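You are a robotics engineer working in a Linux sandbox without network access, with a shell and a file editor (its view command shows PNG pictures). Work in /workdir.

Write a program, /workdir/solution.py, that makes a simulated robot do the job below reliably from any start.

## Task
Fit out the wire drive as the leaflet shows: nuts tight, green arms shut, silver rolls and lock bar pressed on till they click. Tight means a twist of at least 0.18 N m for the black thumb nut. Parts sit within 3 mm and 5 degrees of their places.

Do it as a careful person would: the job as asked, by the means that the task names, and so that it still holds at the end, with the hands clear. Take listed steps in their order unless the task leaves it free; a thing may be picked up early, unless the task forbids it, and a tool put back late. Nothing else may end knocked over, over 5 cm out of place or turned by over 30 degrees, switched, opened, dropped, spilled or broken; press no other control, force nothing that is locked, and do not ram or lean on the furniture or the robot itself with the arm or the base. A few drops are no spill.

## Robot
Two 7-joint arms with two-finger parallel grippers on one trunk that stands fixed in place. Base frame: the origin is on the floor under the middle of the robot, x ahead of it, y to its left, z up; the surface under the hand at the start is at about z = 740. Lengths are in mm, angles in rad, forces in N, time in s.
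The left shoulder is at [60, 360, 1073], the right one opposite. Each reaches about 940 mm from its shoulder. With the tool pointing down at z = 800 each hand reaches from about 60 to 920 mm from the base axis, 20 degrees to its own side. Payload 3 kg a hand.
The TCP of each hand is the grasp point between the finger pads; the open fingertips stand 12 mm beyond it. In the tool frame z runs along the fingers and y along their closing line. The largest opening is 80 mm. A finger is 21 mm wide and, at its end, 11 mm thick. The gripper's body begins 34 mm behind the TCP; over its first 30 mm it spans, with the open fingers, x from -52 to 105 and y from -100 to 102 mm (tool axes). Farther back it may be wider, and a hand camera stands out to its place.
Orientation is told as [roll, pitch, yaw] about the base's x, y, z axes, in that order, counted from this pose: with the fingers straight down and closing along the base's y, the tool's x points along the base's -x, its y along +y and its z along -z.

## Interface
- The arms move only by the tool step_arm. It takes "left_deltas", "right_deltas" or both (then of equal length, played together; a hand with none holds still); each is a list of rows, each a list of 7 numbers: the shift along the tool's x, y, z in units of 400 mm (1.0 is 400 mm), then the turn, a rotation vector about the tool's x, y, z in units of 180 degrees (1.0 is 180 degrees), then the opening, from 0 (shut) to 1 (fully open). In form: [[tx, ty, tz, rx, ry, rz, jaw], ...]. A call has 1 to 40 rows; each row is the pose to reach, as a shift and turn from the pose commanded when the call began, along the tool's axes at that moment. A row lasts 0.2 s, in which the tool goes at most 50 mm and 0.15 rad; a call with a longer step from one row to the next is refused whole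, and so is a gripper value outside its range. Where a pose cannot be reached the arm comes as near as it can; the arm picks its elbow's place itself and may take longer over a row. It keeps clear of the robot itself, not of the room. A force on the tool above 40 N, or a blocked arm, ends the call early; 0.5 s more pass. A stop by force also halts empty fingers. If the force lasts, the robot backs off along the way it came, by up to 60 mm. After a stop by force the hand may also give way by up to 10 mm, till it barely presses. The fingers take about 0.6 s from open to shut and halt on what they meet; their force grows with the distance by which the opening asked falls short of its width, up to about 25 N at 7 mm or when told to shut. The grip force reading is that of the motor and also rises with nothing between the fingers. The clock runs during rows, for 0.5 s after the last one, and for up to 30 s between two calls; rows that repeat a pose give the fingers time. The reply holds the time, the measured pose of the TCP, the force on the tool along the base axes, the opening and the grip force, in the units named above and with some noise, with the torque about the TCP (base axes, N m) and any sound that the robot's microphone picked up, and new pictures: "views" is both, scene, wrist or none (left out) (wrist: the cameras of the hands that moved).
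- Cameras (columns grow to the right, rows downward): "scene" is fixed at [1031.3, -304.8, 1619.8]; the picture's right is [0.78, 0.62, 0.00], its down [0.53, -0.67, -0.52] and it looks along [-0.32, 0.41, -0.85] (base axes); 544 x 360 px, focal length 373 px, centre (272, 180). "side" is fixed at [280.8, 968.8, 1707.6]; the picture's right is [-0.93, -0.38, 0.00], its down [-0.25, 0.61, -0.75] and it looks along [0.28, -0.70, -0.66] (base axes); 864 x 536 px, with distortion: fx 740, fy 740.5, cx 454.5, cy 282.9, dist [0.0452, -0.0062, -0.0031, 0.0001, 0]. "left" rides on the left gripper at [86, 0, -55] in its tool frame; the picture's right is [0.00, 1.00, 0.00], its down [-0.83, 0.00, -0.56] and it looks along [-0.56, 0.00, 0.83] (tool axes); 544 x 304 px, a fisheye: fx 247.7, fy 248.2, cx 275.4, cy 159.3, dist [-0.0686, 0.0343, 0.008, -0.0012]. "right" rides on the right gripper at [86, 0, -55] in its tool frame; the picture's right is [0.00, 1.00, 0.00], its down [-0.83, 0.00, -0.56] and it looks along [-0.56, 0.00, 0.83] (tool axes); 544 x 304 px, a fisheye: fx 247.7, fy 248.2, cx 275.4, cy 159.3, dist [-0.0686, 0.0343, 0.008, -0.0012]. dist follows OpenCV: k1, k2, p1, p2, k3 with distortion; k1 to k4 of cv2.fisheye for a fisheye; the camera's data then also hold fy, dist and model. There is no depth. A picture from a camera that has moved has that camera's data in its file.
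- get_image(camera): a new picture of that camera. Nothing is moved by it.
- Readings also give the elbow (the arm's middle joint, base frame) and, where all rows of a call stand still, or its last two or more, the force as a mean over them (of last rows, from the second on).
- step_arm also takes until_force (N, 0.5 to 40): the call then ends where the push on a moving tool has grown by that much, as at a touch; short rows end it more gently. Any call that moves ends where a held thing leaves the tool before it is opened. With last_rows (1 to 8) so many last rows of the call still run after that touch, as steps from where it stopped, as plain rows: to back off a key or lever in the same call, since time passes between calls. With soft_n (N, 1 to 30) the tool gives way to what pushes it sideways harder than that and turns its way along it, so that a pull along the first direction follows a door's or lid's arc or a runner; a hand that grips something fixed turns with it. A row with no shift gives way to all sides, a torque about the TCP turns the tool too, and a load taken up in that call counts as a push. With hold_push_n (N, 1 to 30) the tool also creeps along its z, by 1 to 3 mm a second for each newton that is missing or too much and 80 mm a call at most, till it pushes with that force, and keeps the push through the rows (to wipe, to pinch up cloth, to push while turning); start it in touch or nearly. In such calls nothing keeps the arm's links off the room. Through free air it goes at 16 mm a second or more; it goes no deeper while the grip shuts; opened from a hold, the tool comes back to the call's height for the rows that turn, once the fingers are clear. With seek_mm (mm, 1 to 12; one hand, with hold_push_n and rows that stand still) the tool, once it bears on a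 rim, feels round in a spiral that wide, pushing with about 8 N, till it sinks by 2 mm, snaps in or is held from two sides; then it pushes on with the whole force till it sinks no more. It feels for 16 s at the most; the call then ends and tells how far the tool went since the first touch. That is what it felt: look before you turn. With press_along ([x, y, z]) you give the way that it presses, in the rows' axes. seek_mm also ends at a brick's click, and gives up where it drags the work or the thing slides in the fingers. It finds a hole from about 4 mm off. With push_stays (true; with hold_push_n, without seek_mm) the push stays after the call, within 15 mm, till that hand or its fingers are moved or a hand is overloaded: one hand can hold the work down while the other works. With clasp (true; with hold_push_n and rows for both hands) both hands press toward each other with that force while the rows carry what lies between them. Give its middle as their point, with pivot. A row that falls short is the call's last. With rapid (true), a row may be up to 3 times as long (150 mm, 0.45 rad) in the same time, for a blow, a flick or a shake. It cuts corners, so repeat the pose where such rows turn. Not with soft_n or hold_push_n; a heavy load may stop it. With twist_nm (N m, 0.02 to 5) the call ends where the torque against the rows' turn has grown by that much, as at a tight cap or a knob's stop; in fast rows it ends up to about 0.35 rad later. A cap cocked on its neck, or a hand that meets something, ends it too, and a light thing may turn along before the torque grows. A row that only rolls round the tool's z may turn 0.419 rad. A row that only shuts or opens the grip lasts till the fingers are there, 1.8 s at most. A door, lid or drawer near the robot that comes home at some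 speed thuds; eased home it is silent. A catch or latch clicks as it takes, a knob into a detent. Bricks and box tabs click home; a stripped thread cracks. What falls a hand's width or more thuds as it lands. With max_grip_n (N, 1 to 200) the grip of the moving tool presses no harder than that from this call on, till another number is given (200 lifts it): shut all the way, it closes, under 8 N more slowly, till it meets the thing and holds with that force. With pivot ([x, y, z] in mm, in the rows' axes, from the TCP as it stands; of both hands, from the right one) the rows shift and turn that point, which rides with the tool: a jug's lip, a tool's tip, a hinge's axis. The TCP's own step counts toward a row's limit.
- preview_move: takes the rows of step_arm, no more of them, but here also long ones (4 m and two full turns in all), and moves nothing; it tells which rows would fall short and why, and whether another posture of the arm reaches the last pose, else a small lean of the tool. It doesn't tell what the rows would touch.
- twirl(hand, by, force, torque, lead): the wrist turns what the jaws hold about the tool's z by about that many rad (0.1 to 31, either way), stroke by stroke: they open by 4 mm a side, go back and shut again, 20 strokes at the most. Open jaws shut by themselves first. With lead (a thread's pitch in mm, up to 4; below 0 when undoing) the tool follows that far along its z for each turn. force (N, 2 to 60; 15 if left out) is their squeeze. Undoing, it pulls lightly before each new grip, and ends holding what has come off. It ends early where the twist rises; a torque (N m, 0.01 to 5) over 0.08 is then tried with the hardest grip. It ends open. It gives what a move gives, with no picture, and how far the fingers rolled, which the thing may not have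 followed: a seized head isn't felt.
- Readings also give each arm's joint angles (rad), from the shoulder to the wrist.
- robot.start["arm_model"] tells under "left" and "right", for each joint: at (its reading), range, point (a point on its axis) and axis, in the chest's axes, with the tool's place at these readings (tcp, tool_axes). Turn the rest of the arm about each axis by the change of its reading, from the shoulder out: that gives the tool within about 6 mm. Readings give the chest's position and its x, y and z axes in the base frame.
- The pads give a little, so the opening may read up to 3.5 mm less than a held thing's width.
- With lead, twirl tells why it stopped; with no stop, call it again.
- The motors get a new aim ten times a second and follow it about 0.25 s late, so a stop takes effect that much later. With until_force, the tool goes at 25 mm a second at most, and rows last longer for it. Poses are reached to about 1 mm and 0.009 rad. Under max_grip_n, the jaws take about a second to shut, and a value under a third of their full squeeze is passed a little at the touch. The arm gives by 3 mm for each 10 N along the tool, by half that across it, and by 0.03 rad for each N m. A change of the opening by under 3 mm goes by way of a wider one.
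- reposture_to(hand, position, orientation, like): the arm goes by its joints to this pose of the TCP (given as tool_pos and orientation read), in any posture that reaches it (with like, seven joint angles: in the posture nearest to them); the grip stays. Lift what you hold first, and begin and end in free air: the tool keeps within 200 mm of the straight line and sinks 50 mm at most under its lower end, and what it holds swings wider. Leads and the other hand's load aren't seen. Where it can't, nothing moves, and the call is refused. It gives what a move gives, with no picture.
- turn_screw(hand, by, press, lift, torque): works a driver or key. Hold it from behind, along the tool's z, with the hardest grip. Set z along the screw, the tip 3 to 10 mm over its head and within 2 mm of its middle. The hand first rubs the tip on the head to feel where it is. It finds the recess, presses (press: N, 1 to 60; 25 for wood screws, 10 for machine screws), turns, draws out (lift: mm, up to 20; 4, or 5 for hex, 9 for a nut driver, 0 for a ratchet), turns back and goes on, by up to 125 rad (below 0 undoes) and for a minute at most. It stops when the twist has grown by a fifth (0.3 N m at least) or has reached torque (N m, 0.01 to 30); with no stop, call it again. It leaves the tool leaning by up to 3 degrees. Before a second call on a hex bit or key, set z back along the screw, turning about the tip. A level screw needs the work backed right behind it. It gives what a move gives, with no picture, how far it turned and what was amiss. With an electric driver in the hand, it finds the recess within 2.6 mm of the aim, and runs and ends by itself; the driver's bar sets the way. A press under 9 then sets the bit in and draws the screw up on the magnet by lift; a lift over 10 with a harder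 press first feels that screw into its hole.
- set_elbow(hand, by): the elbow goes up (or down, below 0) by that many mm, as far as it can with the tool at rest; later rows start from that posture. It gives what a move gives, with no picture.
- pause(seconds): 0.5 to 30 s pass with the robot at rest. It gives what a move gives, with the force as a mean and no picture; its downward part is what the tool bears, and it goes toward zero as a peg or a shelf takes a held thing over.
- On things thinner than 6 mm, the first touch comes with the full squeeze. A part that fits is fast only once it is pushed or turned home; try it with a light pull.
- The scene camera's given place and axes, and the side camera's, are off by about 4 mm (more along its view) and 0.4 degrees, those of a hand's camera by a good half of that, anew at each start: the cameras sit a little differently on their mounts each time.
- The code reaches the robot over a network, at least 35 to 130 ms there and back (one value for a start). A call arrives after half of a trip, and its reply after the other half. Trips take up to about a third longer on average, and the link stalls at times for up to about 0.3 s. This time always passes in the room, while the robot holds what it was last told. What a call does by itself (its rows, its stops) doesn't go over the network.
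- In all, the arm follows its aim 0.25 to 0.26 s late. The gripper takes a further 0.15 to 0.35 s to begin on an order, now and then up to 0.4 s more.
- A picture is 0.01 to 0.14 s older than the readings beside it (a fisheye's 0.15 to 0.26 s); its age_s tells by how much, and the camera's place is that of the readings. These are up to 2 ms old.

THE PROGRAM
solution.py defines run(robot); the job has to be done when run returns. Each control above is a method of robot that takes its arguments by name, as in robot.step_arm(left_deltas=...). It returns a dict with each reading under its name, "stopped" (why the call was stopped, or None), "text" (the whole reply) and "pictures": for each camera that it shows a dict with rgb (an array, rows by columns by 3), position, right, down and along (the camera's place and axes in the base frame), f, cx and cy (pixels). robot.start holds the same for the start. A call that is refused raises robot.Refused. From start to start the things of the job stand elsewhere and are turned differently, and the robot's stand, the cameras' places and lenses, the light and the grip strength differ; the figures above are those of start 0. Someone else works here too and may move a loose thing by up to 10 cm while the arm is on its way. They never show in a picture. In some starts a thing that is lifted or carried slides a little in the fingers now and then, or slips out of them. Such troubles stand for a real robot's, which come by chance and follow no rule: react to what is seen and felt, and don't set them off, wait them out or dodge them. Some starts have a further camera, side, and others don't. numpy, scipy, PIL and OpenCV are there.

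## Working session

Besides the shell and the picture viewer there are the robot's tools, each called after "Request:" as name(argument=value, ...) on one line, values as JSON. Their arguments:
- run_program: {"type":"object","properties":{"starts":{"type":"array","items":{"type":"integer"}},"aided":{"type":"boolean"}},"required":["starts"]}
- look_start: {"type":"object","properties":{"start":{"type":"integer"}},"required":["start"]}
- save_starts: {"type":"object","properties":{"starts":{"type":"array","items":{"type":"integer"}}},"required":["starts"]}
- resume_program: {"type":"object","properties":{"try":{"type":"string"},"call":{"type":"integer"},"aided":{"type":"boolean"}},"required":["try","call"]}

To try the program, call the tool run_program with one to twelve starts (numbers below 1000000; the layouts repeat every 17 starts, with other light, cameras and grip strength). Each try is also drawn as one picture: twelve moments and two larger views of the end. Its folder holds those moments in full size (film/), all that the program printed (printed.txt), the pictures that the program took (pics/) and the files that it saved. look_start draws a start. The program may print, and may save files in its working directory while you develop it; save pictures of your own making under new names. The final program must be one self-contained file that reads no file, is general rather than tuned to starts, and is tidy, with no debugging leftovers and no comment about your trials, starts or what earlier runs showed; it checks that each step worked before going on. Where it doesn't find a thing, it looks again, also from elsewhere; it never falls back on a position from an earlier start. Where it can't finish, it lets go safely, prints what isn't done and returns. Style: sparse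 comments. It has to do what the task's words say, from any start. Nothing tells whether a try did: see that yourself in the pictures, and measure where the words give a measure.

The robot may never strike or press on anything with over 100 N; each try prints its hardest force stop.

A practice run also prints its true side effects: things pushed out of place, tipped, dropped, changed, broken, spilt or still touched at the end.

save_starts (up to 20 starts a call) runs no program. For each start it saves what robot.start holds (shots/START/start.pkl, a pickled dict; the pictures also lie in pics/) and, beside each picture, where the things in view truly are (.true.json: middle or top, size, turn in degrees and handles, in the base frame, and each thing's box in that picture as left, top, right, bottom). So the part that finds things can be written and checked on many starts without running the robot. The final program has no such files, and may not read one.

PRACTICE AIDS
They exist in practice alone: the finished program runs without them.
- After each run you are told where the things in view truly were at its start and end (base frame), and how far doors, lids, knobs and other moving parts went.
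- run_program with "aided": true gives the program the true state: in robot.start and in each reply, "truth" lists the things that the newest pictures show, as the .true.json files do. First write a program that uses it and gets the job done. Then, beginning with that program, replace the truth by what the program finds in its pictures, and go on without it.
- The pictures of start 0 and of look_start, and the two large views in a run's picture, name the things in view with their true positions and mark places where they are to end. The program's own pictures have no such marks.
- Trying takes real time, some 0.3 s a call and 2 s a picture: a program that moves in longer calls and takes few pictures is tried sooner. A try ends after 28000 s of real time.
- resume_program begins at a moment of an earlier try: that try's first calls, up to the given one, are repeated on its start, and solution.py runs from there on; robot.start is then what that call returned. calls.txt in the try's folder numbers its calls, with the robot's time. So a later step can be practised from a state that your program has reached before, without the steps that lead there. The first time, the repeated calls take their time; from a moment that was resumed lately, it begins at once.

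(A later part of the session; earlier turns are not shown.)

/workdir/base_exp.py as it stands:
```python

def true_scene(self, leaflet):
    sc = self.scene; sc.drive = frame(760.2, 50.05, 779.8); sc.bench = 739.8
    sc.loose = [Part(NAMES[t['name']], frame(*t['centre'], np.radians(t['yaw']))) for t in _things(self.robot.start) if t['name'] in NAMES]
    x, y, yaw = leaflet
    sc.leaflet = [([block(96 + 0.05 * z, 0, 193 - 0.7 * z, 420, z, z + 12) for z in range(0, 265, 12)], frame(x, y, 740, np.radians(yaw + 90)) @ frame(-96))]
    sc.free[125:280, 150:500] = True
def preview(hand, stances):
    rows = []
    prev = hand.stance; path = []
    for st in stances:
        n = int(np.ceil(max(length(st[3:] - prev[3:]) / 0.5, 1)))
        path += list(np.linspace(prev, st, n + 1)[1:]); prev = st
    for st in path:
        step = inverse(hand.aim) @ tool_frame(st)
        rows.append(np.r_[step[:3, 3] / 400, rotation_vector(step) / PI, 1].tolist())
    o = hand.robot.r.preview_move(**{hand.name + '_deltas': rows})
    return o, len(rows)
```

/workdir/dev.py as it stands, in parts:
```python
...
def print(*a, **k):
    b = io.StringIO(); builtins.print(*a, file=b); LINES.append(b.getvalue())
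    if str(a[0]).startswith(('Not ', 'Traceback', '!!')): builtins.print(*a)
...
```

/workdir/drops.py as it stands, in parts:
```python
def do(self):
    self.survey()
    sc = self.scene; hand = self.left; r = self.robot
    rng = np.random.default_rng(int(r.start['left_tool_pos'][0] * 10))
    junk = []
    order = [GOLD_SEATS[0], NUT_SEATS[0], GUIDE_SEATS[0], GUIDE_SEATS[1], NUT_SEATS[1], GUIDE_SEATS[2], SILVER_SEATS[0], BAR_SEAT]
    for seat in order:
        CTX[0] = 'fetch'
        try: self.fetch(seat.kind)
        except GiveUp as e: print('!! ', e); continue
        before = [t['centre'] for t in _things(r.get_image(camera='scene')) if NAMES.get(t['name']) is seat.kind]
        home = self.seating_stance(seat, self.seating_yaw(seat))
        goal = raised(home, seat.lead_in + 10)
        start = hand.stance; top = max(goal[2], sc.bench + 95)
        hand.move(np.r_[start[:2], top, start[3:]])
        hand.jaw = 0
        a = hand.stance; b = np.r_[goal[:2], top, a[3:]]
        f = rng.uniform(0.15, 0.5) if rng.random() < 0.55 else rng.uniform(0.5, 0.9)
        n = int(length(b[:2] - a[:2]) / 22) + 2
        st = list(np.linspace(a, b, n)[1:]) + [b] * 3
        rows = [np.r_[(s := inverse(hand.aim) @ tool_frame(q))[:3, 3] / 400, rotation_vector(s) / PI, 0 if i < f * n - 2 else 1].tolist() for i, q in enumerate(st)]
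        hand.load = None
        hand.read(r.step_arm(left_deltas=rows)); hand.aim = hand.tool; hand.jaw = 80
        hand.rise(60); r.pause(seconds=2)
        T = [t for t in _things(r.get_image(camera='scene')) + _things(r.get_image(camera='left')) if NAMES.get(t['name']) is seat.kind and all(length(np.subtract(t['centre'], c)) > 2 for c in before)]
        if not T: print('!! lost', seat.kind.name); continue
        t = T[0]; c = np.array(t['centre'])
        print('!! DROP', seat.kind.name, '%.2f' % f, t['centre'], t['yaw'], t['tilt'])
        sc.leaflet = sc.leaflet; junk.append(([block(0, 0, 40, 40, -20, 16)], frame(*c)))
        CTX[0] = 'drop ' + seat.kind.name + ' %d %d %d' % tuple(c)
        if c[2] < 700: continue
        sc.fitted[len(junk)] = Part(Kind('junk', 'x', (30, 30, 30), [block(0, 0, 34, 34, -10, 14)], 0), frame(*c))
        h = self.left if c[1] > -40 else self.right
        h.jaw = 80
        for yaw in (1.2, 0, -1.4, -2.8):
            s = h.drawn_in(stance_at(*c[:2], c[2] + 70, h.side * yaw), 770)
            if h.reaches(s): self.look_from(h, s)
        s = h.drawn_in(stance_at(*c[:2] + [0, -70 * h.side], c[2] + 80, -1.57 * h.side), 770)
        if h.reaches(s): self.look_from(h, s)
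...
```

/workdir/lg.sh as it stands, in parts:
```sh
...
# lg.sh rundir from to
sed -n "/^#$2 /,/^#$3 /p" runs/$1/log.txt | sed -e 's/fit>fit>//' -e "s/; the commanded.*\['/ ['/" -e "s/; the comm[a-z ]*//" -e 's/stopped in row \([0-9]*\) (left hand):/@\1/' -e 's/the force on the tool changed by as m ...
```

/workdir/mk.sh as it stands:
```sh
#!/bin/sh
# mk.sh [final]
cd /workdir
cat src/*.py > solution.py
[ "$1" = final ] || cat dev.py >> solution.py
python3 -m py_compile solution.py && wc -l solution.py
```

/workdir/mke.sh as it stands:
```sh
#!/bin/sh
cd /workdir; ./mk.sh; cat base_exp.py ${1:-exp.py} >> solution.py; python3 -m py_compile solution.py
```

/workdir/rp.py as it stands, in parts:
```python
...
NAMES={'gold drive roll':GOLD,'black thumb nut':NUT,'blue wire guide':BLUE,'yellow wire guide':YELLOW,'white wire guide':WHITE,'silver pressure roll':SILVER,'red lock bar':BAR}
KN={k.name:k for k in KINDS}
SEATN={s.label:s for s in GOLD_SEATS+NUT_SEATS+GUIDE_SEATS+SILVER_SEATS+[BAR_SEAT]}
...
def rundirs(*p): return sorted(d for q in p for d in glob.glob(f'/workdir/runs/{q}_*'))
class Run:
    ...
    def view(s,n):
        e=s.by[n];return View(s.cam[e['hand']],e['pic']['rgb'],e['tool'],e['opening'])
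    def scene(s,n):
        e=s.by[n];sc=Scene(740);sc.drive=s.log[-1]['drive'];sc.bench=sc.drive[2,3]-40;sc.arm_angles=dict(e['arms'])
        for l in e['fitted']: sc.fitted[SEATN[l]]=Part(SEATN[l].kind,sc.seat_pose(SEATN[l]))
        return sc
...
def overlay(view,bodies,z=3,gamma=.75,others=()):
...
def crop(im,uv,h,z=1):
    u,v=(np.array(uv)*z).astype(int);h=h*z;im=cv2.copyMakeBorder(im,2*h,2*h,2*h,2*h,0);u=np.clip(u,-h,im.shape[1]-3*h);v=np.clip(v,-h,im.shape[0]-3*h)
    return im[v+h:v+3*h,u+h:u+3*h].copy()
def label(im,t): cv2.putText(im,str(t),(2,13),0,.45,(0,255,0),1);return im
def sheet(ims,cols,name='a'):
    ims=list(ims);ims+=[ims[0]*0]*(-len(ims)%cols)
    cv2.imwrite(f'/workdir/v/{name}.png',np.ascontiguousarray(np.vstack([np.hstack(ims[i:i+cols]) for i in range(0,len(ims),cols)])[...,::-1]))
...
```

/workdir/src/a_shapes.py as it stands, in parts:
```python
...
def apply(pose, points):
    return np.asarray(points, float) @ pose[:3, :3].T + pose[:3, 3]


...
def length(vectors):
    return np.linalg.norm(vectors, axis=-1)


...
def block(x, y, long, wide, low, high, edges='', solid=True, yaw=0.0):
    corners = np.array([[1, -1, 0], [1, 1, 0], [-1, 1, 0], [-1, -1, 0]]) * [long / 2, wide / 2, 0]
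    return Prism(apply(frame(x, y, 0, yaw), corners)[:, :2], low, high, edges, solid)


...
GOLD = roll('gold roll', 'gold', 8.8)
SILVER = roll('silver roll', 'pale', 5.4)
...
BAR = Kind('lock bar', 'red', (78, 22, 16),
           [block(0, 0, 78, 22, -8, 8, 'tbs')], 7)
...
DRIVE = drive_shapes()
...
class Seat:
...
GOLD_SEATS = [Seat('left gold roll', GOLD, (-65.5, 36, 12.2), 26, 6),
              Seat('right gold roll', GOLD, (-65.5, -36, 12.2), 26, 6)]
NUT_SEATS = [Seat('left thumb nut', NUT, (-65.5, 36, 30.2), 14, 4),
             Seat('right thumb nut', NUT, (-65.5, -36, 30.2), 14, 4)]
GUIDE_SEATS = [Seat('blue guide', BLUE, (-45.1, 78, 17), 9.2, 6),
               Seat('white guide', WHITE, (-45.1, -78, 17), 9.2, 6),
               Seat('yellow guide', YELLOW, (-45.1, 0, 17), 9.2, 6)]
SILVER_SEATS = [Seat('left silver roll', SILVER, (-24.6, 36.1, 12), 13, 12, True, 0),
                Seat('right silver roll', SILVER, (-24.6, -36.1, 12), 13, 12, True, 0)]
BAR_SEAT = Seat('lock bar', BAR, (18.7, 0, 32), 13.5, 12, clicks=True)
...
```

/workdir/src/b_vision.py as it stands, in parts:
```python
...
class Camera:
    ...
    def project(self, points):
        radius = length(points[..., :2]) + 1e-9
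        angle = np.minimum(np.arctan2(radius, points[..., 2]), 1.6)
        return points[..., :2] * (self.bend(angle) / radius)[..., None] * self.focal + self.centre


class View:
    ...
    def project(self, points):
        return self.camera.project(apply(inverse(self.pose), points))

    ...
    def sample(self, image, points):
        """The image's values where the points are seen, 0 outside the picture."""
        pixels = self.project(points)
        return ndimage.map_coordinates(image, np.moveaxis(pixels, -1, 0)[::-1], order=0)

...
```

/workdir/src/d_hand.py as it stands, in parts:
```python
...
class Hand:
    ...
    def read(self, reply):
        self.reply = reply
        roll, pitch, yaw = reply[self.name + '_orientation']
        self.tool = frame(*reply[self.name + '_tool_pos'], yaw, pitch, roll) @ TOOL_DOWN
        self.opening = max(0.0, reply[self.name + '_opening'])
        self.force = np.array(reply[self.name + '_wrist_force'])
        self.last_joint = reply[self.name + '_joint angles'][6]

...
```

```bash
cd /workdir && python3 - <<'EOF'
p='drops.py'; s=open(p).read()
s=s.replace("sc.fitted[len(junk)] =","sc.fitted[Seat('junk', GOLD, (0, 0, 0), 0, 0)] =")
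s=s.replace("f = rng.uniform(0.15, 0.5) if rng.random() < 0.55 else rng.uniform(0.5, 0.9)","f = rng.uniform(0.1, 0.45) if rng.random() < 0.75 else rng.uniform(0.5, 0.85)")
s=s.replace("order = [GOLD_SEATS[0], NUT_SEATS[0], GUIDE_SEATS[0], GUIDE_SEATS[1], NUT_SEATS[1], GUIDE_SEATS[2], SILVER_SEATS[0], BAR_SEAT]","order = [NUT_SEATS[0], GUIDE_SEATS[0], GUIDE_SEATS[1], GUIDE_SEATS[2], NUT_SEATS[1], GOLD_SEATS[0], SILVER_SEATS[0], BAR_SEAT]")
s=s.replace("print('!! DROP', seat.kind.name, '%.2f' % f, t['centre'], t['yaw'], t['tilt'])","print('!!', seat.kind.name.split()[0], '%d %d %d' % tuple(c), 't%d' % t['tilt'])")
s=s.replace("""        except GiveUp as e: print('!! ', e); continue
""","""        except GiveUp as e: print('!! ', e); continue
        except Exception: LINES.append(traceback.format_exc()); continue
""")
open(p,'w').write(s)
p='rp.py'; s=open(p).read()
s=s.replace("for l in e['fitted']: sc.fitted","for l in [l for l in e['fitted'] if l in SEATN]: sc.fitted")
open(p,'w').write(s)
EOF
./mke.sh drops.py; grep -n "fitted" src/*.py | cut -c1-170
```

```text
1333 solution.py
src/c_scene.py:89:        self.fitted = {}
src/c_scene.py:102:        return self.drive_bodies() + [part.body for part in self.fitted.values()] + self.leaflet
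src/c_scene.py:105:        return (sum(seat.kind is kind and seat not in self.fitted for seat in SEATS)
src/c_scene.py:149:        return align(views, model, slack, reaches, [part.body for part in self.fitted.values()])[1]
src/c_scene.py:187:        drive = self.drive_bodies() + [part.body for part in self.fitted.values()]
src/e_job.py:15:    """Yields stances with their awkwardness; a part can be fitted with a grasp of 0."""
src/e_job.py:323:                self.scene.fitted[seat] = Part(seat.kind, self.scene.seat_pose(seat))
```

Request:
run_program(starts=[46,48,49,52,54,55,57], aided=true)

```text
start 46: the program ran to its end; ended at 399 s after 158 calls; force stops 0; side effects: none; picture: runs/024_start46/film.png
truly, at the start (base frame, mm): gold drive roll middle [638.0, 239.0, 746.0], turned -122.0 degrees; gold drive roll middle [612.0, 307.0, 746.0], turned -83.0 degrees; blue wire guide middle [820.0, 389.0, 757.0], turned -98.0 degrees; yellow wire guide middle [767.0, 315.0, 757.0], turned -80.0 degrees; white wire guide middle [801.0, 267.0, 757.0], turned -117.0 degrees; black thumb nut middle [739.0, 271.0, 752.0], turned -85.0 degrees; silver pressure roll middle [615.0, -164.0, 746.0], turned -75.0 degrees; black thumb nut middle [714.0, 356.0, 752.0], turned -78.0 degrees; silver pressure roll middle [716.0, -233.0, 746.0], turned -115.0 degrees; red lock bar middle [832.0, -196.0, 748.0], turned -88.0 degrees; right pressure arm middle [789.0, -12.0, 787.0], turned to 45.0 degrees (shut 0.0, open 45.0); left pressure arm middle [789.0, 112.0, 787.0], turned to 45.0 degrees (shut 0.0, open 45.0)
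truly, at the end (base frame, mm): gold drive roll middle [682.0, 117.0, 789.0], turned -126.0 degrees; gold drive roll middle [612.0, 307.0, 746.0], turned -83.0 degrees; blue wire guide middle [758.0, 241.0, 757.0], turned -99.0 degrees; yellow wire guide middle [760.0, 277.0, 757.0], turned -80.0 degrees; white wire guide middle [797.0, 281.0, 752.0], turned -115.0 degrees; black thumb nut middle [734.0, 252.0, 752.0], turned -85.0 degrees; silver pressure roll middle [642.0, -107.0, 746.0], turned -75.0 degrees; black thumb nut middle [658.0, 146.0, 792.0], turned -56.0 degrees; silver pressure roll middle [716.0, -233.0, 746.0], turned -115.0 degrees; red lock bar middle [796.0, -25.0, 794.0], turned -40.0 degrees; right pressure arm middle [789.0, -12.0, 787.0], turned to 45.0 degrees (shut 0.0, open 45.0); left pressure arm middle [789.0, 112.0, 787.0], turned to 45.0 degrees (shut 0.0, open 45.0); leaflet middle [1059.0, 76.0, 873.0], turned -99.0 degrees
truly, parts that move: right pressure arm turns from 0 (shut) to 45 (open) degrees: 45 at the start, 45 to 45 on the way, 45 at the end; left pressure arm turns from 0 (shut) to 45 (open) degrees: 45 at the start, 45 to 45 on the way, 45 at the end
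!! thumb 734 252 752 t0
!! blue 758 241 757 t0
!! white 797 281 752 t90
!! yellow 760 277 757 t0
!! thumb 658 146 792 t180
!! gold 682 117 789 t10
!! silver 642 -107 746 t0
!! lock 796 -25 794 t180
cpu 47 wall 394 pics 70

start 48: the program ran to its end; ended at 529 s after 204 calls; force stops 1, the hardest at 40 N; side effects: none; picture: runs/024_start48/film.png
truly, at the start (base frame, mm): gold drive roll middle [649.0, 187.0, 746.0], turned -111.0 degrees; gold drive roll middle [705.0, 348.0, 746.0], turned -67.0 degrees; blue wire guide middle [827.0, 383.0, 757.0], turned -90.0 degrees; yellow wire guide middle [847.0, 204.0, 757.0], turned -62.0 degrees; white wire guide middle [828.0, 263.0, 757.0], turned -51.0 degrees; black thumb nut middle [760.0, 267.0, 752.0], turned -99.0 degrees; silver pressure roll middle [608.0, -69.0, 746.0], turned -103.0 degrees; black thumb nut middle [683.0, 260.0, 752.0], turned -92.0 degrees; silver pressure roll middle [727.0, -188.0, 746.0], turned -85.0 degrees; red lock bar middle [793.0, -132.0, 748.0], turned -106.0 degrees; right pressure arm middle [789.0, -12.0, 787.0], turned to 45.0 degrees (shut 0.0, open 45.0); left pressure arm middle [789.0, 112.0, 787.0], turned to 45.0 degrees (shut 0.0, open 45.0)
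truly, at the end (base frame, mm): gold drive roll middle [649.0, 187.0, 746.0], turned -111.0 degrees; gold drive roll middle [704.0, 260.0, 759.0], turned -68.0 degrees; blue wire guide middle [711.0, 283.0, 746.0], turned -148.0 degrees; yellow wire guide middle [766.0, 230.0, 757.0], turned -64.0 degrees; white wire guide middle [804.0, 189.0, 752.0], turned -142.0 degrees; black thumb nut middle [744.0, 207.0, 754.0], turned -179.0 degrees; silver pressure roll middle [667.0, 69.0, 790.0], turned 147.0 degrees; black thumb nut middle [688.0, 232.0, 752.0], turned 92.0 degrees; silver pressure roll middle [727.0, -188.0, 746.0], turned -85.0 degrees; red lock bar middle [680.0, -60.0, 791.0], turned -114.0 degrees; right pressure arm middle [789.0, -12.0, 787.0], turned to 45.0 degrees (shut 0.0, open 45.0); left pressure arm middle [789.0, 112.0, 787.0], turned to 45.0 degrees (shut 0.0, open 45.0); leaflet middle [982.0, 159.0, 873.0], turned -88.0 degrees
truly, parts that move: right pressure arm turns from 0 (shut) to 45 (open) degrees: 45 at the start, 45 to 45 on the way, 45 at the end; left pressure arm turns from 0 (shut) to 45 (open) degrees: 45 at the start, 45 to 45 on the way, 45 at the end
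!! thumb 688 232 752 t180
!! blue 711 283 746 t90
!! white 804 189 752 t90
!! yellow 766 230 757 t0
!! SLID 109 black thumb nut off(tool) [ 0.3  1.4 -0.4] tilt 7
!! thumb 744 207 754 t90
!! gold 704 260 759 t3
!! silver 667 69 790 t168
!! SLID 183 red lock bar off(tool) [ 2.7 -0.1  5.5] tilt 13
!! lock 680 -60 791 t90
cpu 68 wall 483 pics 88

start 49: the program ran to its end; ended at 630 s after 186 calls; force stops 0; side effects: none; picture: runs/024_start49/film.png
truly, at the start (base frame, mm): gold drive roll middle [677.0, 241.0, 746.0], turned -120.0 degrees; gold drive roll middle [689.0, 310.0, 746.0], turned -66.0 degrees; blue wire guide middle [860.0, 417.0, 757.0], turned -118.0 degrees; yellow wire guide middle [814.0, 284.0, 757.0], turned -109.0 degrees; white wire guide middle [774.0, 267.0, 757.0], turned -83.0 degrees; black thumb nut middle [736.0, 234.0, 752.0], turned -87.0 degrees; silver pressure roll middle [668.0, -131.0, 746.0], turned -103.0 degrees; black thumb nut middle [770.0, 318.0, 752.0], turned -101.0 degrees; silver pressure roll middle [693.0, -275.0, 746.0], turned -71.0 degrees; red lock bar middle [767.0, -148.0, 748.0], turned -102.0 degrees; right pressure arm middle [789.0, -12.0, 787.0], turned to 45.0 degrees (shut 0.0, open 45.0); left pressure arm middle [789.0, 112.0, 787.0], turned to 45.0 degrees (shut 0.0, open 45.0)
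truly, at the end (base frame, mm): gold drive roll middle [677.0, 241.0, 746.0], turned -120.0 degrees; gold drive roll middle [698.0, 215.0, 753.0], turned -87.0 degrees; blue wire guide middle [730.0, 202.0, 757.0], turned 93.0 degrees; yellow wire guide middle [797.0, 176.0, 746.0], turned -105.0 degrees; white wire guide middle [733.0, 113.0, 797.0], turned -85.0 degrees; black thumb nut middle [736.0, 234.0, 752.0], turned -87.0 degrees; silver pressure roll middle [746.0, 8.0, 786.0], turned -95.0 degrees; black thumb nut middle [740.0, 229.0, 776.0], turned -101.0 degrees; silver pressure roll middle [693.0, -275.0, 746.0], turned -71.0 degrees; red lock bar middle [657.0, -106.0, 748.0], turned 104.0 degrees; right pressure arm middle [789.0, -12.0, 787.0], turned to 45.0 degrees (shut 0.0, open 45.0); left pressure arm middle [789.0, 112.0, 787.0], turned to 45.0 degrees (shut 0.0, open 45.0); leaflet middle [1002.0, 123.0, 873.0], turned -100.0 degrees
truly, parts that move: right pressure arm turns from 0 (shut) to 45 (open) degrees: 45 at the start, 45 to 45 on the way, 45 at the end; left pressure arm turns from 0 (shut) to 45 (open) degrees: 45 at the start, 45 to 45 on the way, 45 at the end
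!! thumb 739 228 776 t0
!! blue 721 202 757 t180
!! white 733 113 797 t0
!! yellow 797 176 746 t90
!!  no thumb nut was found within reach
!! gold 698 215 753 t22
!! silver 746 8 786 t180
!! lock 657 -106 748 t0
cpu 189 wall 643 pics 87

start 52: the program ran to its end; ended at 474 s after 183 calls; force stops 0; side effects: none; picture: runs/024_start52/film.png
truly, at the start (base frame, mm): gold drive roll middle [704.0, 237.0, 746.0], turned -71.0 degrees; gold drive roll middle [761.0, 390.0, 746.0], turned -109.0 degrees; blue wire guide middle [821.0, 396.0, 757.0], turned -90.0 degrees; yellow wire guide middle [769.0, 263.0, 757.0], turned -75.0 degrees; white wire guide middle [825.0, 296.0, 757.0], turned -88.0 degrees; black thumb nut middle [841.0, 194.0, 752.0], turned -119.0 degrees; silver pressure roll middle [606.0, -136.0, 746.0], turned -96.0 degrees; black thumb nut middle [770.0, 326.0, 752.0], turned -105.0 degrees; silver pressure roll middle [726.0, -290.0, 746.0], turned -95.0 degrees; red lock bar middle [820.0, -126.0, 748.0], turned -56.0 degrees; right pressure arm middle [789.0, -12.0, 787.0], turned to 45.0 degrees (shut 0.0, open 45.0)
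truly, at the end (base frame, mm): gold drive roll middle [704.0, 237.0, 746.0], turned -71.0 degrees; gold drive roll middle [751.0, 345.0, 746.0], turned -109.0 degrees; blue wire guide middle [809.0, 360.0, 757.0], turned -90.0 degrees; yellow wire guide middle [724.0, 205.0, 757.0], turned -75.0 degrees; white wire guide middle [798.0, 276.0, 757.0], turned -87.0 degrees; black thumb nut middle [742.0, 89.0, 792.0], turned -119.0 degrees; silver pressure roll middle [629.0, -95.0, 746.0], turned -96.0 degrees; black thumb nut middle [742.0, 241.0, 752.0], turned -105.0 degrees; silver pressure roll middle [726.0, -290.0, 746.0], turned -95.0 degrees; red lock bar middle [635.0, -148.0, 751.0], turned -37.0 degrees; right pressure arm middle [789.0, -12.0, 787.0], turned to 45.0 degrees (shut 0.0, open 45.0); left pressure arm middle [789.0, 112.0, 787.0], turned to 45.0 degrees (shut 0.0, open 45.0); leaflet middle [1041.0, 124.0, 873.0], turned -76.0 degrees
truly, parts that move: right pressure arm turns from 0 (shut) to 45 (open) degrees: 45 at the start, 45 to 45 on the way, 45 at the end; left pressure arm turns from 0 (shut) to 45 (open) degrees: 45 at the start, 45 to 45 on the way, 45 at the end
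!! thumb 742 241 752 t0
!! blue 809 360 757 t0
!! white 798 276 757 t0
!! yellow 724 205 757 t0
!! SLID 105 black thumb nut off(tool) [ 0.8 -0.2  2.5] tilt 0
!! thumb 742 89 792 t0
!! gold 751 345 746 t0
!! silver 629 -95 746 t0
!! lock 635 -148 751 t90
cpu 55 wall 443 pics 81

start 54: the program ran to its end; ended at 418 s after 167 calls; force stops 0; side effects: none; picture: runs/024_start54/film.png
truly, at the start (base frame, mm): gold drive roll middle [598.0, 196.0, 746.0], turned -97.0 degrees; gold drive roll middle [696.0, 278.0, 746.0], turned -84.0 degrees; blue wire guide middle [743.0, 387.0, 757.0], turned -75.0 degrees; yellow wire guide middle [732.0, 337.0, 757.0], turned -76.0 degrees; white wire guide middle [798.0, 214.0, 757.0], turned -79.0 degrees; black thumb nut middle [774.0, 269.0, 752.0], turned -116.0 degrees; silver pressure roll middle [617.0, -60.0, 746.0], turned -85.0 degrees; black thumb nut middle [790.0, 369.0, 752.0], turned -78.0 degrees; silver pressure roll middle [666.0, -125.0, 746.0], turned -84.0 degrees; red lock bar middle [725.0, -235.0, 748.0], turned -108.0 degrees; right pressure arm middle [789.0, -12.0, 787.0], turned to 45.0 degrees (shut 0.0, open 45.0); left pressure arm middle [789.0, 112.0, 787.0], turned to 45.0 degrees (shut 0.0, open 45.0)
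truly, at the end (base frame, mm): gold drive roll middle [642.0, 229.0, 746.0], turned -93.0 degrees; gold drive roll middle [696.0, 278.0, 746.0], turned -84.0 degrees; blue wire guide middle [768.0, 333.0, 746.0], turned -89.0 degrees; yellow wire guide middle [702.0, 268.0, 769.0], turned -77.0 degrees; white wire guide middle [813.0, 228.0, 746.0], turned -115.0 degrees; black thumb nut middle [717.0, 127.0, 797.0], turned -116.0 degrees; silver pressure roll middle [617.0, -60.0, 746.0], turned -85.0 degrees; black thumb nut middle [750.0, 269.0, 754.0], turned 170.0 degrees; silver pressure roll middle [746.0, 28.0, 786.0], turned -37.0 degrees; red lock bar middle [669.0, -158.0, 748.0], turned 114.0 degrees; right pressure arm middle [789.0, -12.0, 787.0], turned to 45.0 degrees (shut 0.0, open 45.0); left pressure arm middle [789.0, 112.0, 787.0], turned to 45.0 degrees (shut 0.0, open 45.0); leaflet middle [1060.0, 121.0, 873.0], turned -98.0 degrees
truly, parts that move: right pressure arm turns from 0 (shut) to 45 (open) degrees: 45 at the start, 45 to 45 on the way, 45 at the end; left pressure arm turns from 0 (shut) to 45 (open) degrees: 45 at the start, 45 to 45 on the way, 45 at the end
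!! thumb 717 127 797 t37
!! blue 768 333 746 t90
!! white 787 266 757 t0
!! yellow 702 268 769 t0
!! thumb 750 269 754 t90
!! gold 642 229 746 t0
!! silver 746 28 786 t180
!! lock 669 -158 748 t0
cpu 54 wall 409 pics 74

start 55: the program ran to its end; ended at 379 s after 152 calls; force stops 0; side effects: none; picture: runs/024_start55/film.png
truly, at the start (base frame, mm): gold drive roll middle [616.0, 126.0, 746.0], turned -84.0 degrees; gold drive roll middle [649.0, 345.0, 746.0], turned -68.0 degrees; blue wire guide middle [738.0, 427.0, 757.0], turned -66.0 degrees; yellow wire guide middle [785.0, 269.0, 757.0], turned -66.0 degrees; white wire guide middle [845.0, 225.0, 757.0], turned -101.0 degrees; black thumb nut middle [671.0, 236.0, 752.0], turned -74.0 degrees; silver pressure roll middle [615.0, -148.0, 746.0], turned -81.0 degrees; black thumb nut middle [729.0, 332.0, 752.0], turned -117.0 degrees; silver pressure roll middle [698.0, -265.0, 746.0], turned -103.0 degrees; red lock bar middle [797.0, -130.0, 748.0], turned -123.0 degrees
truly, at the end (base frame, mm): gold drive roll middle [616.0, 126.0, 746.0], turned -84.0 degrees; gold drive roll middle [649.0, 344.0, 746.0], turned -66.0 degrees; blue wire guide middle [729.0, 327.0, 757.0], turned -66.0 degrees; yellow wire guide middle [726.0, 217.0, 746.0], turned 155.0 degrees; white wire guide middle [810.0, 157.0, 797.0], turned -102.0 degrees; black thumb nut middle [592.0, 50.0, 752.0], turned 159.0 degrees; silver pressure roll middle [666.0, -52.0, 786.0], turned -81.0 degrees; black thumb nut middle [703.0, 160.0, 792.0], turned -117.0 degrees; silver pressure roll middle [698.0, -265.0, 746.0], turned -103.0 degrees; red lock bar middle [573.0, 197.0, 748.0],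 turned 152.0 degrees; left pressure arm middle [789.0, 112.0, 787.0], turned to 45.0 degrees (shut 0.0, open 45.0); right pressure arm middle [789.0, -12.0, 787.0], turned to 45.0 degrees (shut 0.0, open 45.0)
truly, parts that move: left pressure arm turns from 0 (shut) to 45 (open) degrees: 45 at the start, 45 to 45 on the way, 45 at the end; right pressure arm turns from 0 (shut) to 45 (open) degrees: 45 at the start, 45 to 45 on the way, 45 at the end
!! thumb 703 160 792 t0
!! blue 729 327 757 t0
!! white 810 157 797 t0
!! yellow 726 217 746 t90
!! thumb 592 50 752 t180
!! EVENT 103 move [650. 344. 837.] stopped in row 5 (left hand): the held thing left the tool; the comman [('gold drive roll', [616.0, 126.0, 746.0], -84.0, 0), ('gold drive roll', [649.0, 344.0, 746.0], -66.0, 0)]
!! lost gold roll
!! silver 666 -52 786 t0
!! lock 573 197 748 t180
cpu 46 wall 350 pics 65

start 57: the program ran to its end; ended at 719 s after 269 calls; force stops 0; side effects: none; picture: runs/024_start57/film.png
truly, at the start (base frame, mm): gold drive roll middle [619.0, 236.0, 746.0], turned -54.0 degrees; gold drive roll middle [713.0, 237.0, 746.0], turned -92.0 degrees; blue wire guide middle [861.0, 351.0, 757.0], turned -120.0 degrees; yellow wire guide middle [776.0, 220.0, 757.0], turned -117.0 degrees; white wire guide middle [839.0, 267.0, 757.0], turned -115.0 degrees; black thumb nut middle [777.0, 271.0, 752.0], turned -115.0 degrees; silver pressure roll middle [623.0, -98.0, 746.0], turned -61.0 degrees; black thumb nut middle [656.0, 316.0, 752.0], turned -117.0 degrees; silver pressure roll middle [604.0, -204.0, 746.0], turned -126.0 degrees; red lock bar middle [755.0, -162.0, 748.0], turned -103.0 degrees; right pressure arm middle [789.0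, -12.0, 787.0], turned to 45.0 degrees (shut 0.0, open 45.0); left pressure arm middle [789.0, 112.0, 787.0], turned to 45.0 degrees (shut 0.0, open 45.0); leaflet middle [971.0, -62.0, 873.0], turned -82.0 degrees
truly, at the end (base frame, mm): gold drive roll middle [652.0, 180.0, 746.0], turned 100.0 degrees; gold drive roll middle [713.0, 237.0, 746.0], turned -92.0 degrees; blue wire guide middle [766.0, 242.0, 757.0], turned -119.0 degrees; yellow wire guide middle [776.0, 220.0, 757.0], turned -117.0 degrees; white wire guide middle [807.0, 177.0, 746.0], turned -95.0 degrees; black thumb nut middle [777.0, 271.0, 752.0], turned -115.0 degrees; silver pressure roll middle [623.0, -98.0, 746.0], turned -61.0 degrees; black thumb nut middle [663.0, 259.0, 752.0], turned -116.0 degrees; silver pressure roll middle [630.0, -148.0, 746.0], turned -126.0 degrees; red lock bar middle [594.0, -240.0, 748.0], turned -101.0 degrees; right pressure arm middle [789.0, -12.0, 787.0], turned to 45.0 degrees (shut 0.0, open 45.0); left pressure arm middle [789.0, 112.0, 787.0], turned to 45.0 degrees (shut 0.0, open 45.0); leaflet middle [971.0, -62.0, 873.0], turned -82.0 degrees
truly, parts that move: right pressure arm turns from 0 (shut) to 45 (open) degrees: 45 at the start, 45 to 45 on the way, 45 at the end; left pressure arm turns from 0 (shut) to 45 (open) degrees: 45 at the start, 45 to 45 on the way, 45 at the end
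!! thumb 663 259 752 t0
!! blue 766 242 757 t0
!! white 807 177 746 t90
!!  no yellow guide was found within reach
!!  no thumb nut was found within reach
!! gold 652 180 746 t180
!! silver 630 -148 746 t0
!!  the lock bar could not be picked up
cpu 123 wall 657 pics 137
```

```bash
cd /workdir && cat >> rp.py <<'EOF'
def drop_cases(*runs):
    out=[]
    for d in rundirs(*runs):
        R=Run(d);by={}
        for e in R.log:
            if e['ctx'].startswith('drop'): by.setdefault(e['ctx'],[]).append(e)
        for ctx,es in by.items():
            w=ctx.split();k=KN[' '.join(w[1:3])];c=np.array(w[3:],float)
            T=[t for e in es for t in e['truth'] if NAMES.get(t['name']) is k and length(c-t['centre'])<3]
            if T: out.append((R,k,c,T[0],[e['n'] for e in es]))
    return out
def zoom(v,c,h=34,z=3,im=None):
    im=(255*(v.image/255)**.75).astype(np.uint8) if im is None else im
    return cv2.resize(crop(im,v.project(c),h),None,fx=z,fy=z,interpolation=cv2.INTER_CUBIC)
EOF
cat > t13.py <<'EOF'
from rp import *
ims=[]
for R,k,c,t,ns in drop_cases('024'):
    if t['tilt']>30 and k not in (GOLD,SILVER,BAR):
        row=[label(zoom(R.view(n),c,33,2),f"{R.dir[-2:]} {n} t{t['tilt']} z{c[2]:.0f}") for n in ns[:5]]
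        ims+=row+[row[0]*0]*(5-len(row))
sheet(ims,10)
EOF
python3 t13.py; sed -n '/lock/,$p' runs/024_start57/log.txt | grep -n "fetch" | tail -42 | head -24 | sed -e 's/>travel>move//' | cut -c1-180
```

```text
295:#228 652 r fetch>bring_closer>release>set_jaw>stay  p[595.4, -239.7, 753.7] o[-0.003, -0.005, 1.373] j31.7 F[-0.4, 0.9, -0.2]  
296:#229 654 r fetch>bring_closer>release>rise>move  p[594.2, -240.1, 793.1] o[-0.003, -0.003, 1.375] j31.7 F[0.1, 0.0, -0.8]  
297:#230 655 r fetch>confirm>look_from>go {'views': 'wrist'} p[595.0, -239.6, 819.1] o[-0.003, -0.005, 1.375] j35.7 F[0.5, 0.1, 0.5]  
299:#231 658 r fetch>pick>go  p[594.7, -239.6, 776.3] o[0.0, -0.004, 1.372] j35.7 F[0.3, 0.0, 0.0]  
300:#232 660 r fetch>pick>move {'until_force': 6} p[594.4, -241.6, 754.7] o[0.0, -0.003, 1.374] j35.7 F[-0.7, -0.1, 0.2]  
301:#233 661 r fetch>pick>set_jaw>stay {'views': 'wrist'} p[594.4, -241.7, 754.6] o[0.0, -0.004, 1.372] j21.8 F[-0.4, -0.4, -0.2]  
302:#234 662 r fetch>bring_closer>go {'views': 'wrist'} p[595.2, -240.5, 762.1] o[0.0, -0.003, 1.373] j21.8 F[0.9, -0.5, -0.6]  
304:#235 664 r fetch>bring_closer>move {'until_force': 3} p[594.5, -240.2, 755.0] o[0.0, -0.003, 1.372] j21.8 F[0.3, -0.2, -0.2] stopped in row 7 (right hand): the force on the too
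305:#236 666 r fetch>bring_closer>release>set_jaw>stay  p[595.0, -240.6, 754.8] o[0.0, -0.003, 1.374] j31.6 F[0.1, -0.6, 0.3]  
306:#237 667 r fetch>bring_closer>release>rise>move  p[595.7, -239.5, 795.2] o[0.002, 0.001, 1.374] j31.6 F[-0.2, -0.9, -0.2]  
307:#238 668 r fetch>confirm>look_from>go {'views': 'wrist'} p[594.5, -238.3, 819.4] o[0.002, 0.001, 1.374] j35.6 F[0.3, 0.3, 0.1]  
309:#239 670 r fetch>pick>go  p[595.0, -238.8, 774.7] o[0.002, 0.001, 1.374] j35.6 F[-0.3, -0.7, -0.4]  
310:#240 672 r fetch>pick>move {'until_force': 6} p[595.6, -238.5, 755.0] o[0.002, 0.001, 1.374] j35.6 F[-0.3, 0.6, 0.1]  
311:#241 674 r fetch>pick>set_jaw>stay {'views': 'wrist'} p[595.6, -238.5, 754.8] o[0.002, 0.001, 1.374] j21.5 F[0.5, 0.4, -0.2]  
312:#242 675 r fetch>bring_closer>go {'views': 'wrist'} p[594.9, -238.9, 761.7] o[0.002, 0.001, 1.374] j21.5 F[-0.6, 0.7, 0.0]  
314:#243 677 r fetch>bring_closer>move {'until_force': 3} p[594.3, -238.6, 754.8] o[0.002, 0.001, 1.374] j21.5 F[0.9, -0.6, 0.3] stopped in row 6 (right hand): the force on the too
315:#244 678 r fetch>bring_closer>release>set_jaw>stay  p[594.3, -238.5, 754.8] o[0.002, 0.001, 1.374] j31.8 F[-0.6, -1.4, 0.5]  
316:#245 680 r fetch>bring_closer>release>rise>move  p[593.8, -238.9, 794.0] o[0.002, 0.002, 1.372] j31.8 F[-0.5, -0.2, 0.2]  
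317:#246 681 r fetch>confirm>look_from>go {'views': 'wrist'} p[593.9, -239.7, 819.8] o[-0.002, 0.002, 1.373] j35.7 F[-0.1, 0.1, 0.1]  
319:#247 683 r fetch>pick>go  p[595.5, -239.9, 775.8] o[-0.002, 0.002, 1.373] j35.7 F[-0.1, 0.5, 0.2]  
320:#248 685 r fetch>pick>move {'until_force': 6} p[592.9, -239.4, 755.6] o[-0.002, 0.002, 1.373] j35.7 F[-0.1, -0.1, 0.1]  
321:#249 687 r fetch>pick>set_jaw>stay {'views': 'wrist'} p[593.0, -239.4, 755.8] o[-0.002, 0.002, 1.373] j21.4 F[-0.6, -0.3, -0.4]  
322:#250 688 r fetch>bring_closer>go {'views': 'wrist'} p[594.9, -241.1, 764.0] o[-0.002, 0.002, 1.373] j21.4 F[0.0, 0.3, -0.9]  
324:#251 690 r fetch>bring_closer>move {'until_force': 3} p[595.4, -240.2, 755.9] o[-0.002, 0.002, 1.373] j21.4 F[0.4, 0.9, 0.3] stopped in row 7 (right hand): the force on the too
```

View /workdir/v/a.png

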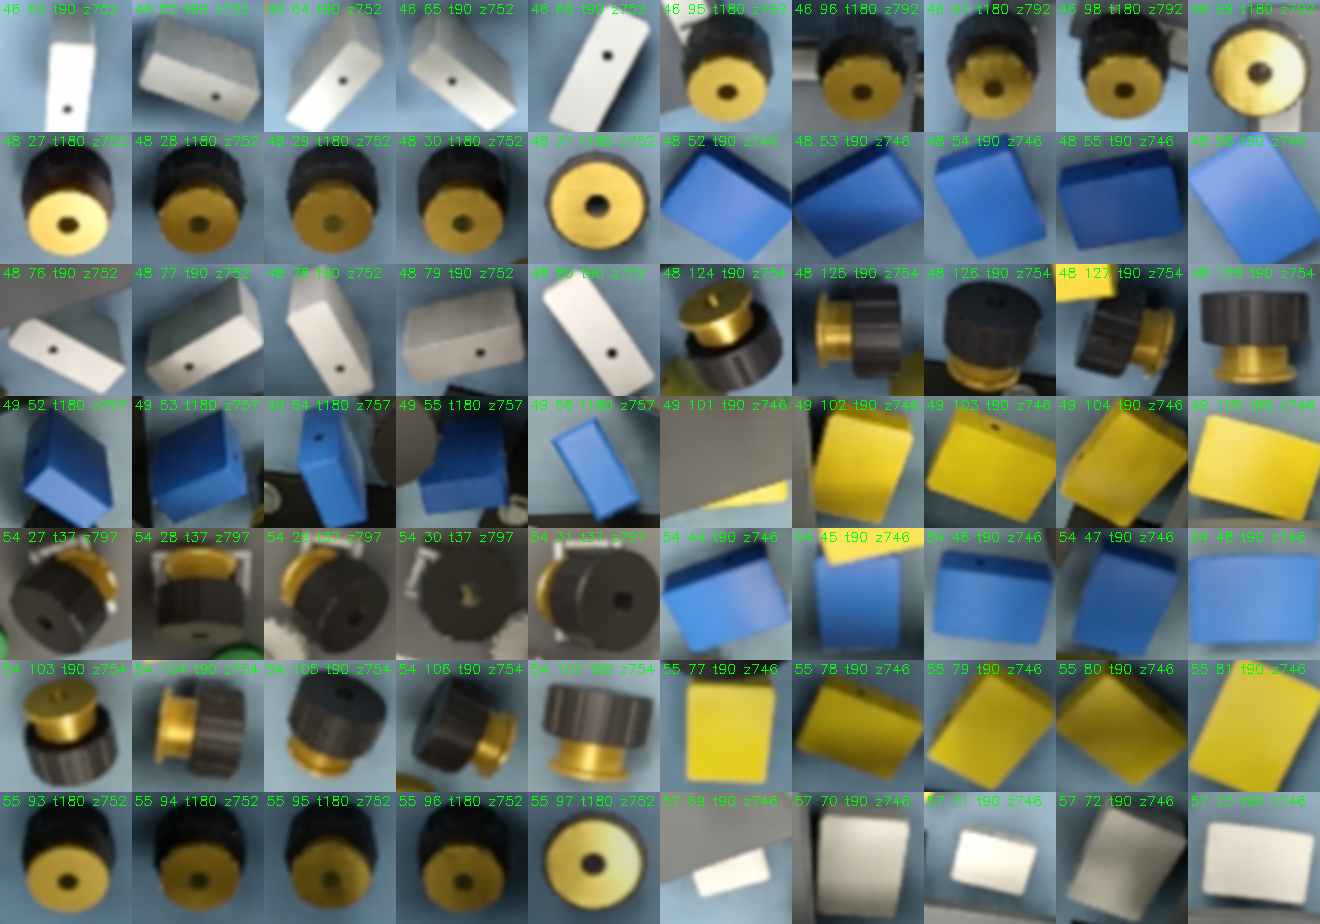

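```bash
cd /workdir && cat > t14.py <<'EOF'
from rp import *
ims=[]
for R,k,c,t,ns in drop_cases('024'):
    if k in (GOLD,SILVER,BAR) and (t['tilt']>8 or R.dir[-2:] in('52',)):
        ims+=[label(zoom(R.view(n),c,62 if k is BAR else 46,1.5*46/(62 if k is BAR else 46))[:136,:136].copy(),f"{R.dir[-2:]} t{t['tilt']} z{c[2]:.0f}") for n in (ns[1],ns[-1])]
sheet(ims,10)
R=Run('024_start52');sc=R.scene(10);ims=[]
for e in R.log[:11]:
    v=R.view(e['n']);p=apply(sc.drive,(-25,130*(1 if e['hand']=='left' else -1),-38))
    if v.sample(v.clear,p[None])[0]:
        ims.append(crop(overlay(v,[([block(-25,0,96,290,-40,-30,'tb')],sc.drive)],2,others=[([DRIVE[0]],sc.drive)]),v.project(p),70,2))
sheet(ims,5,'b')
EOF
python3 t14.py
```

```text
(no output)
```

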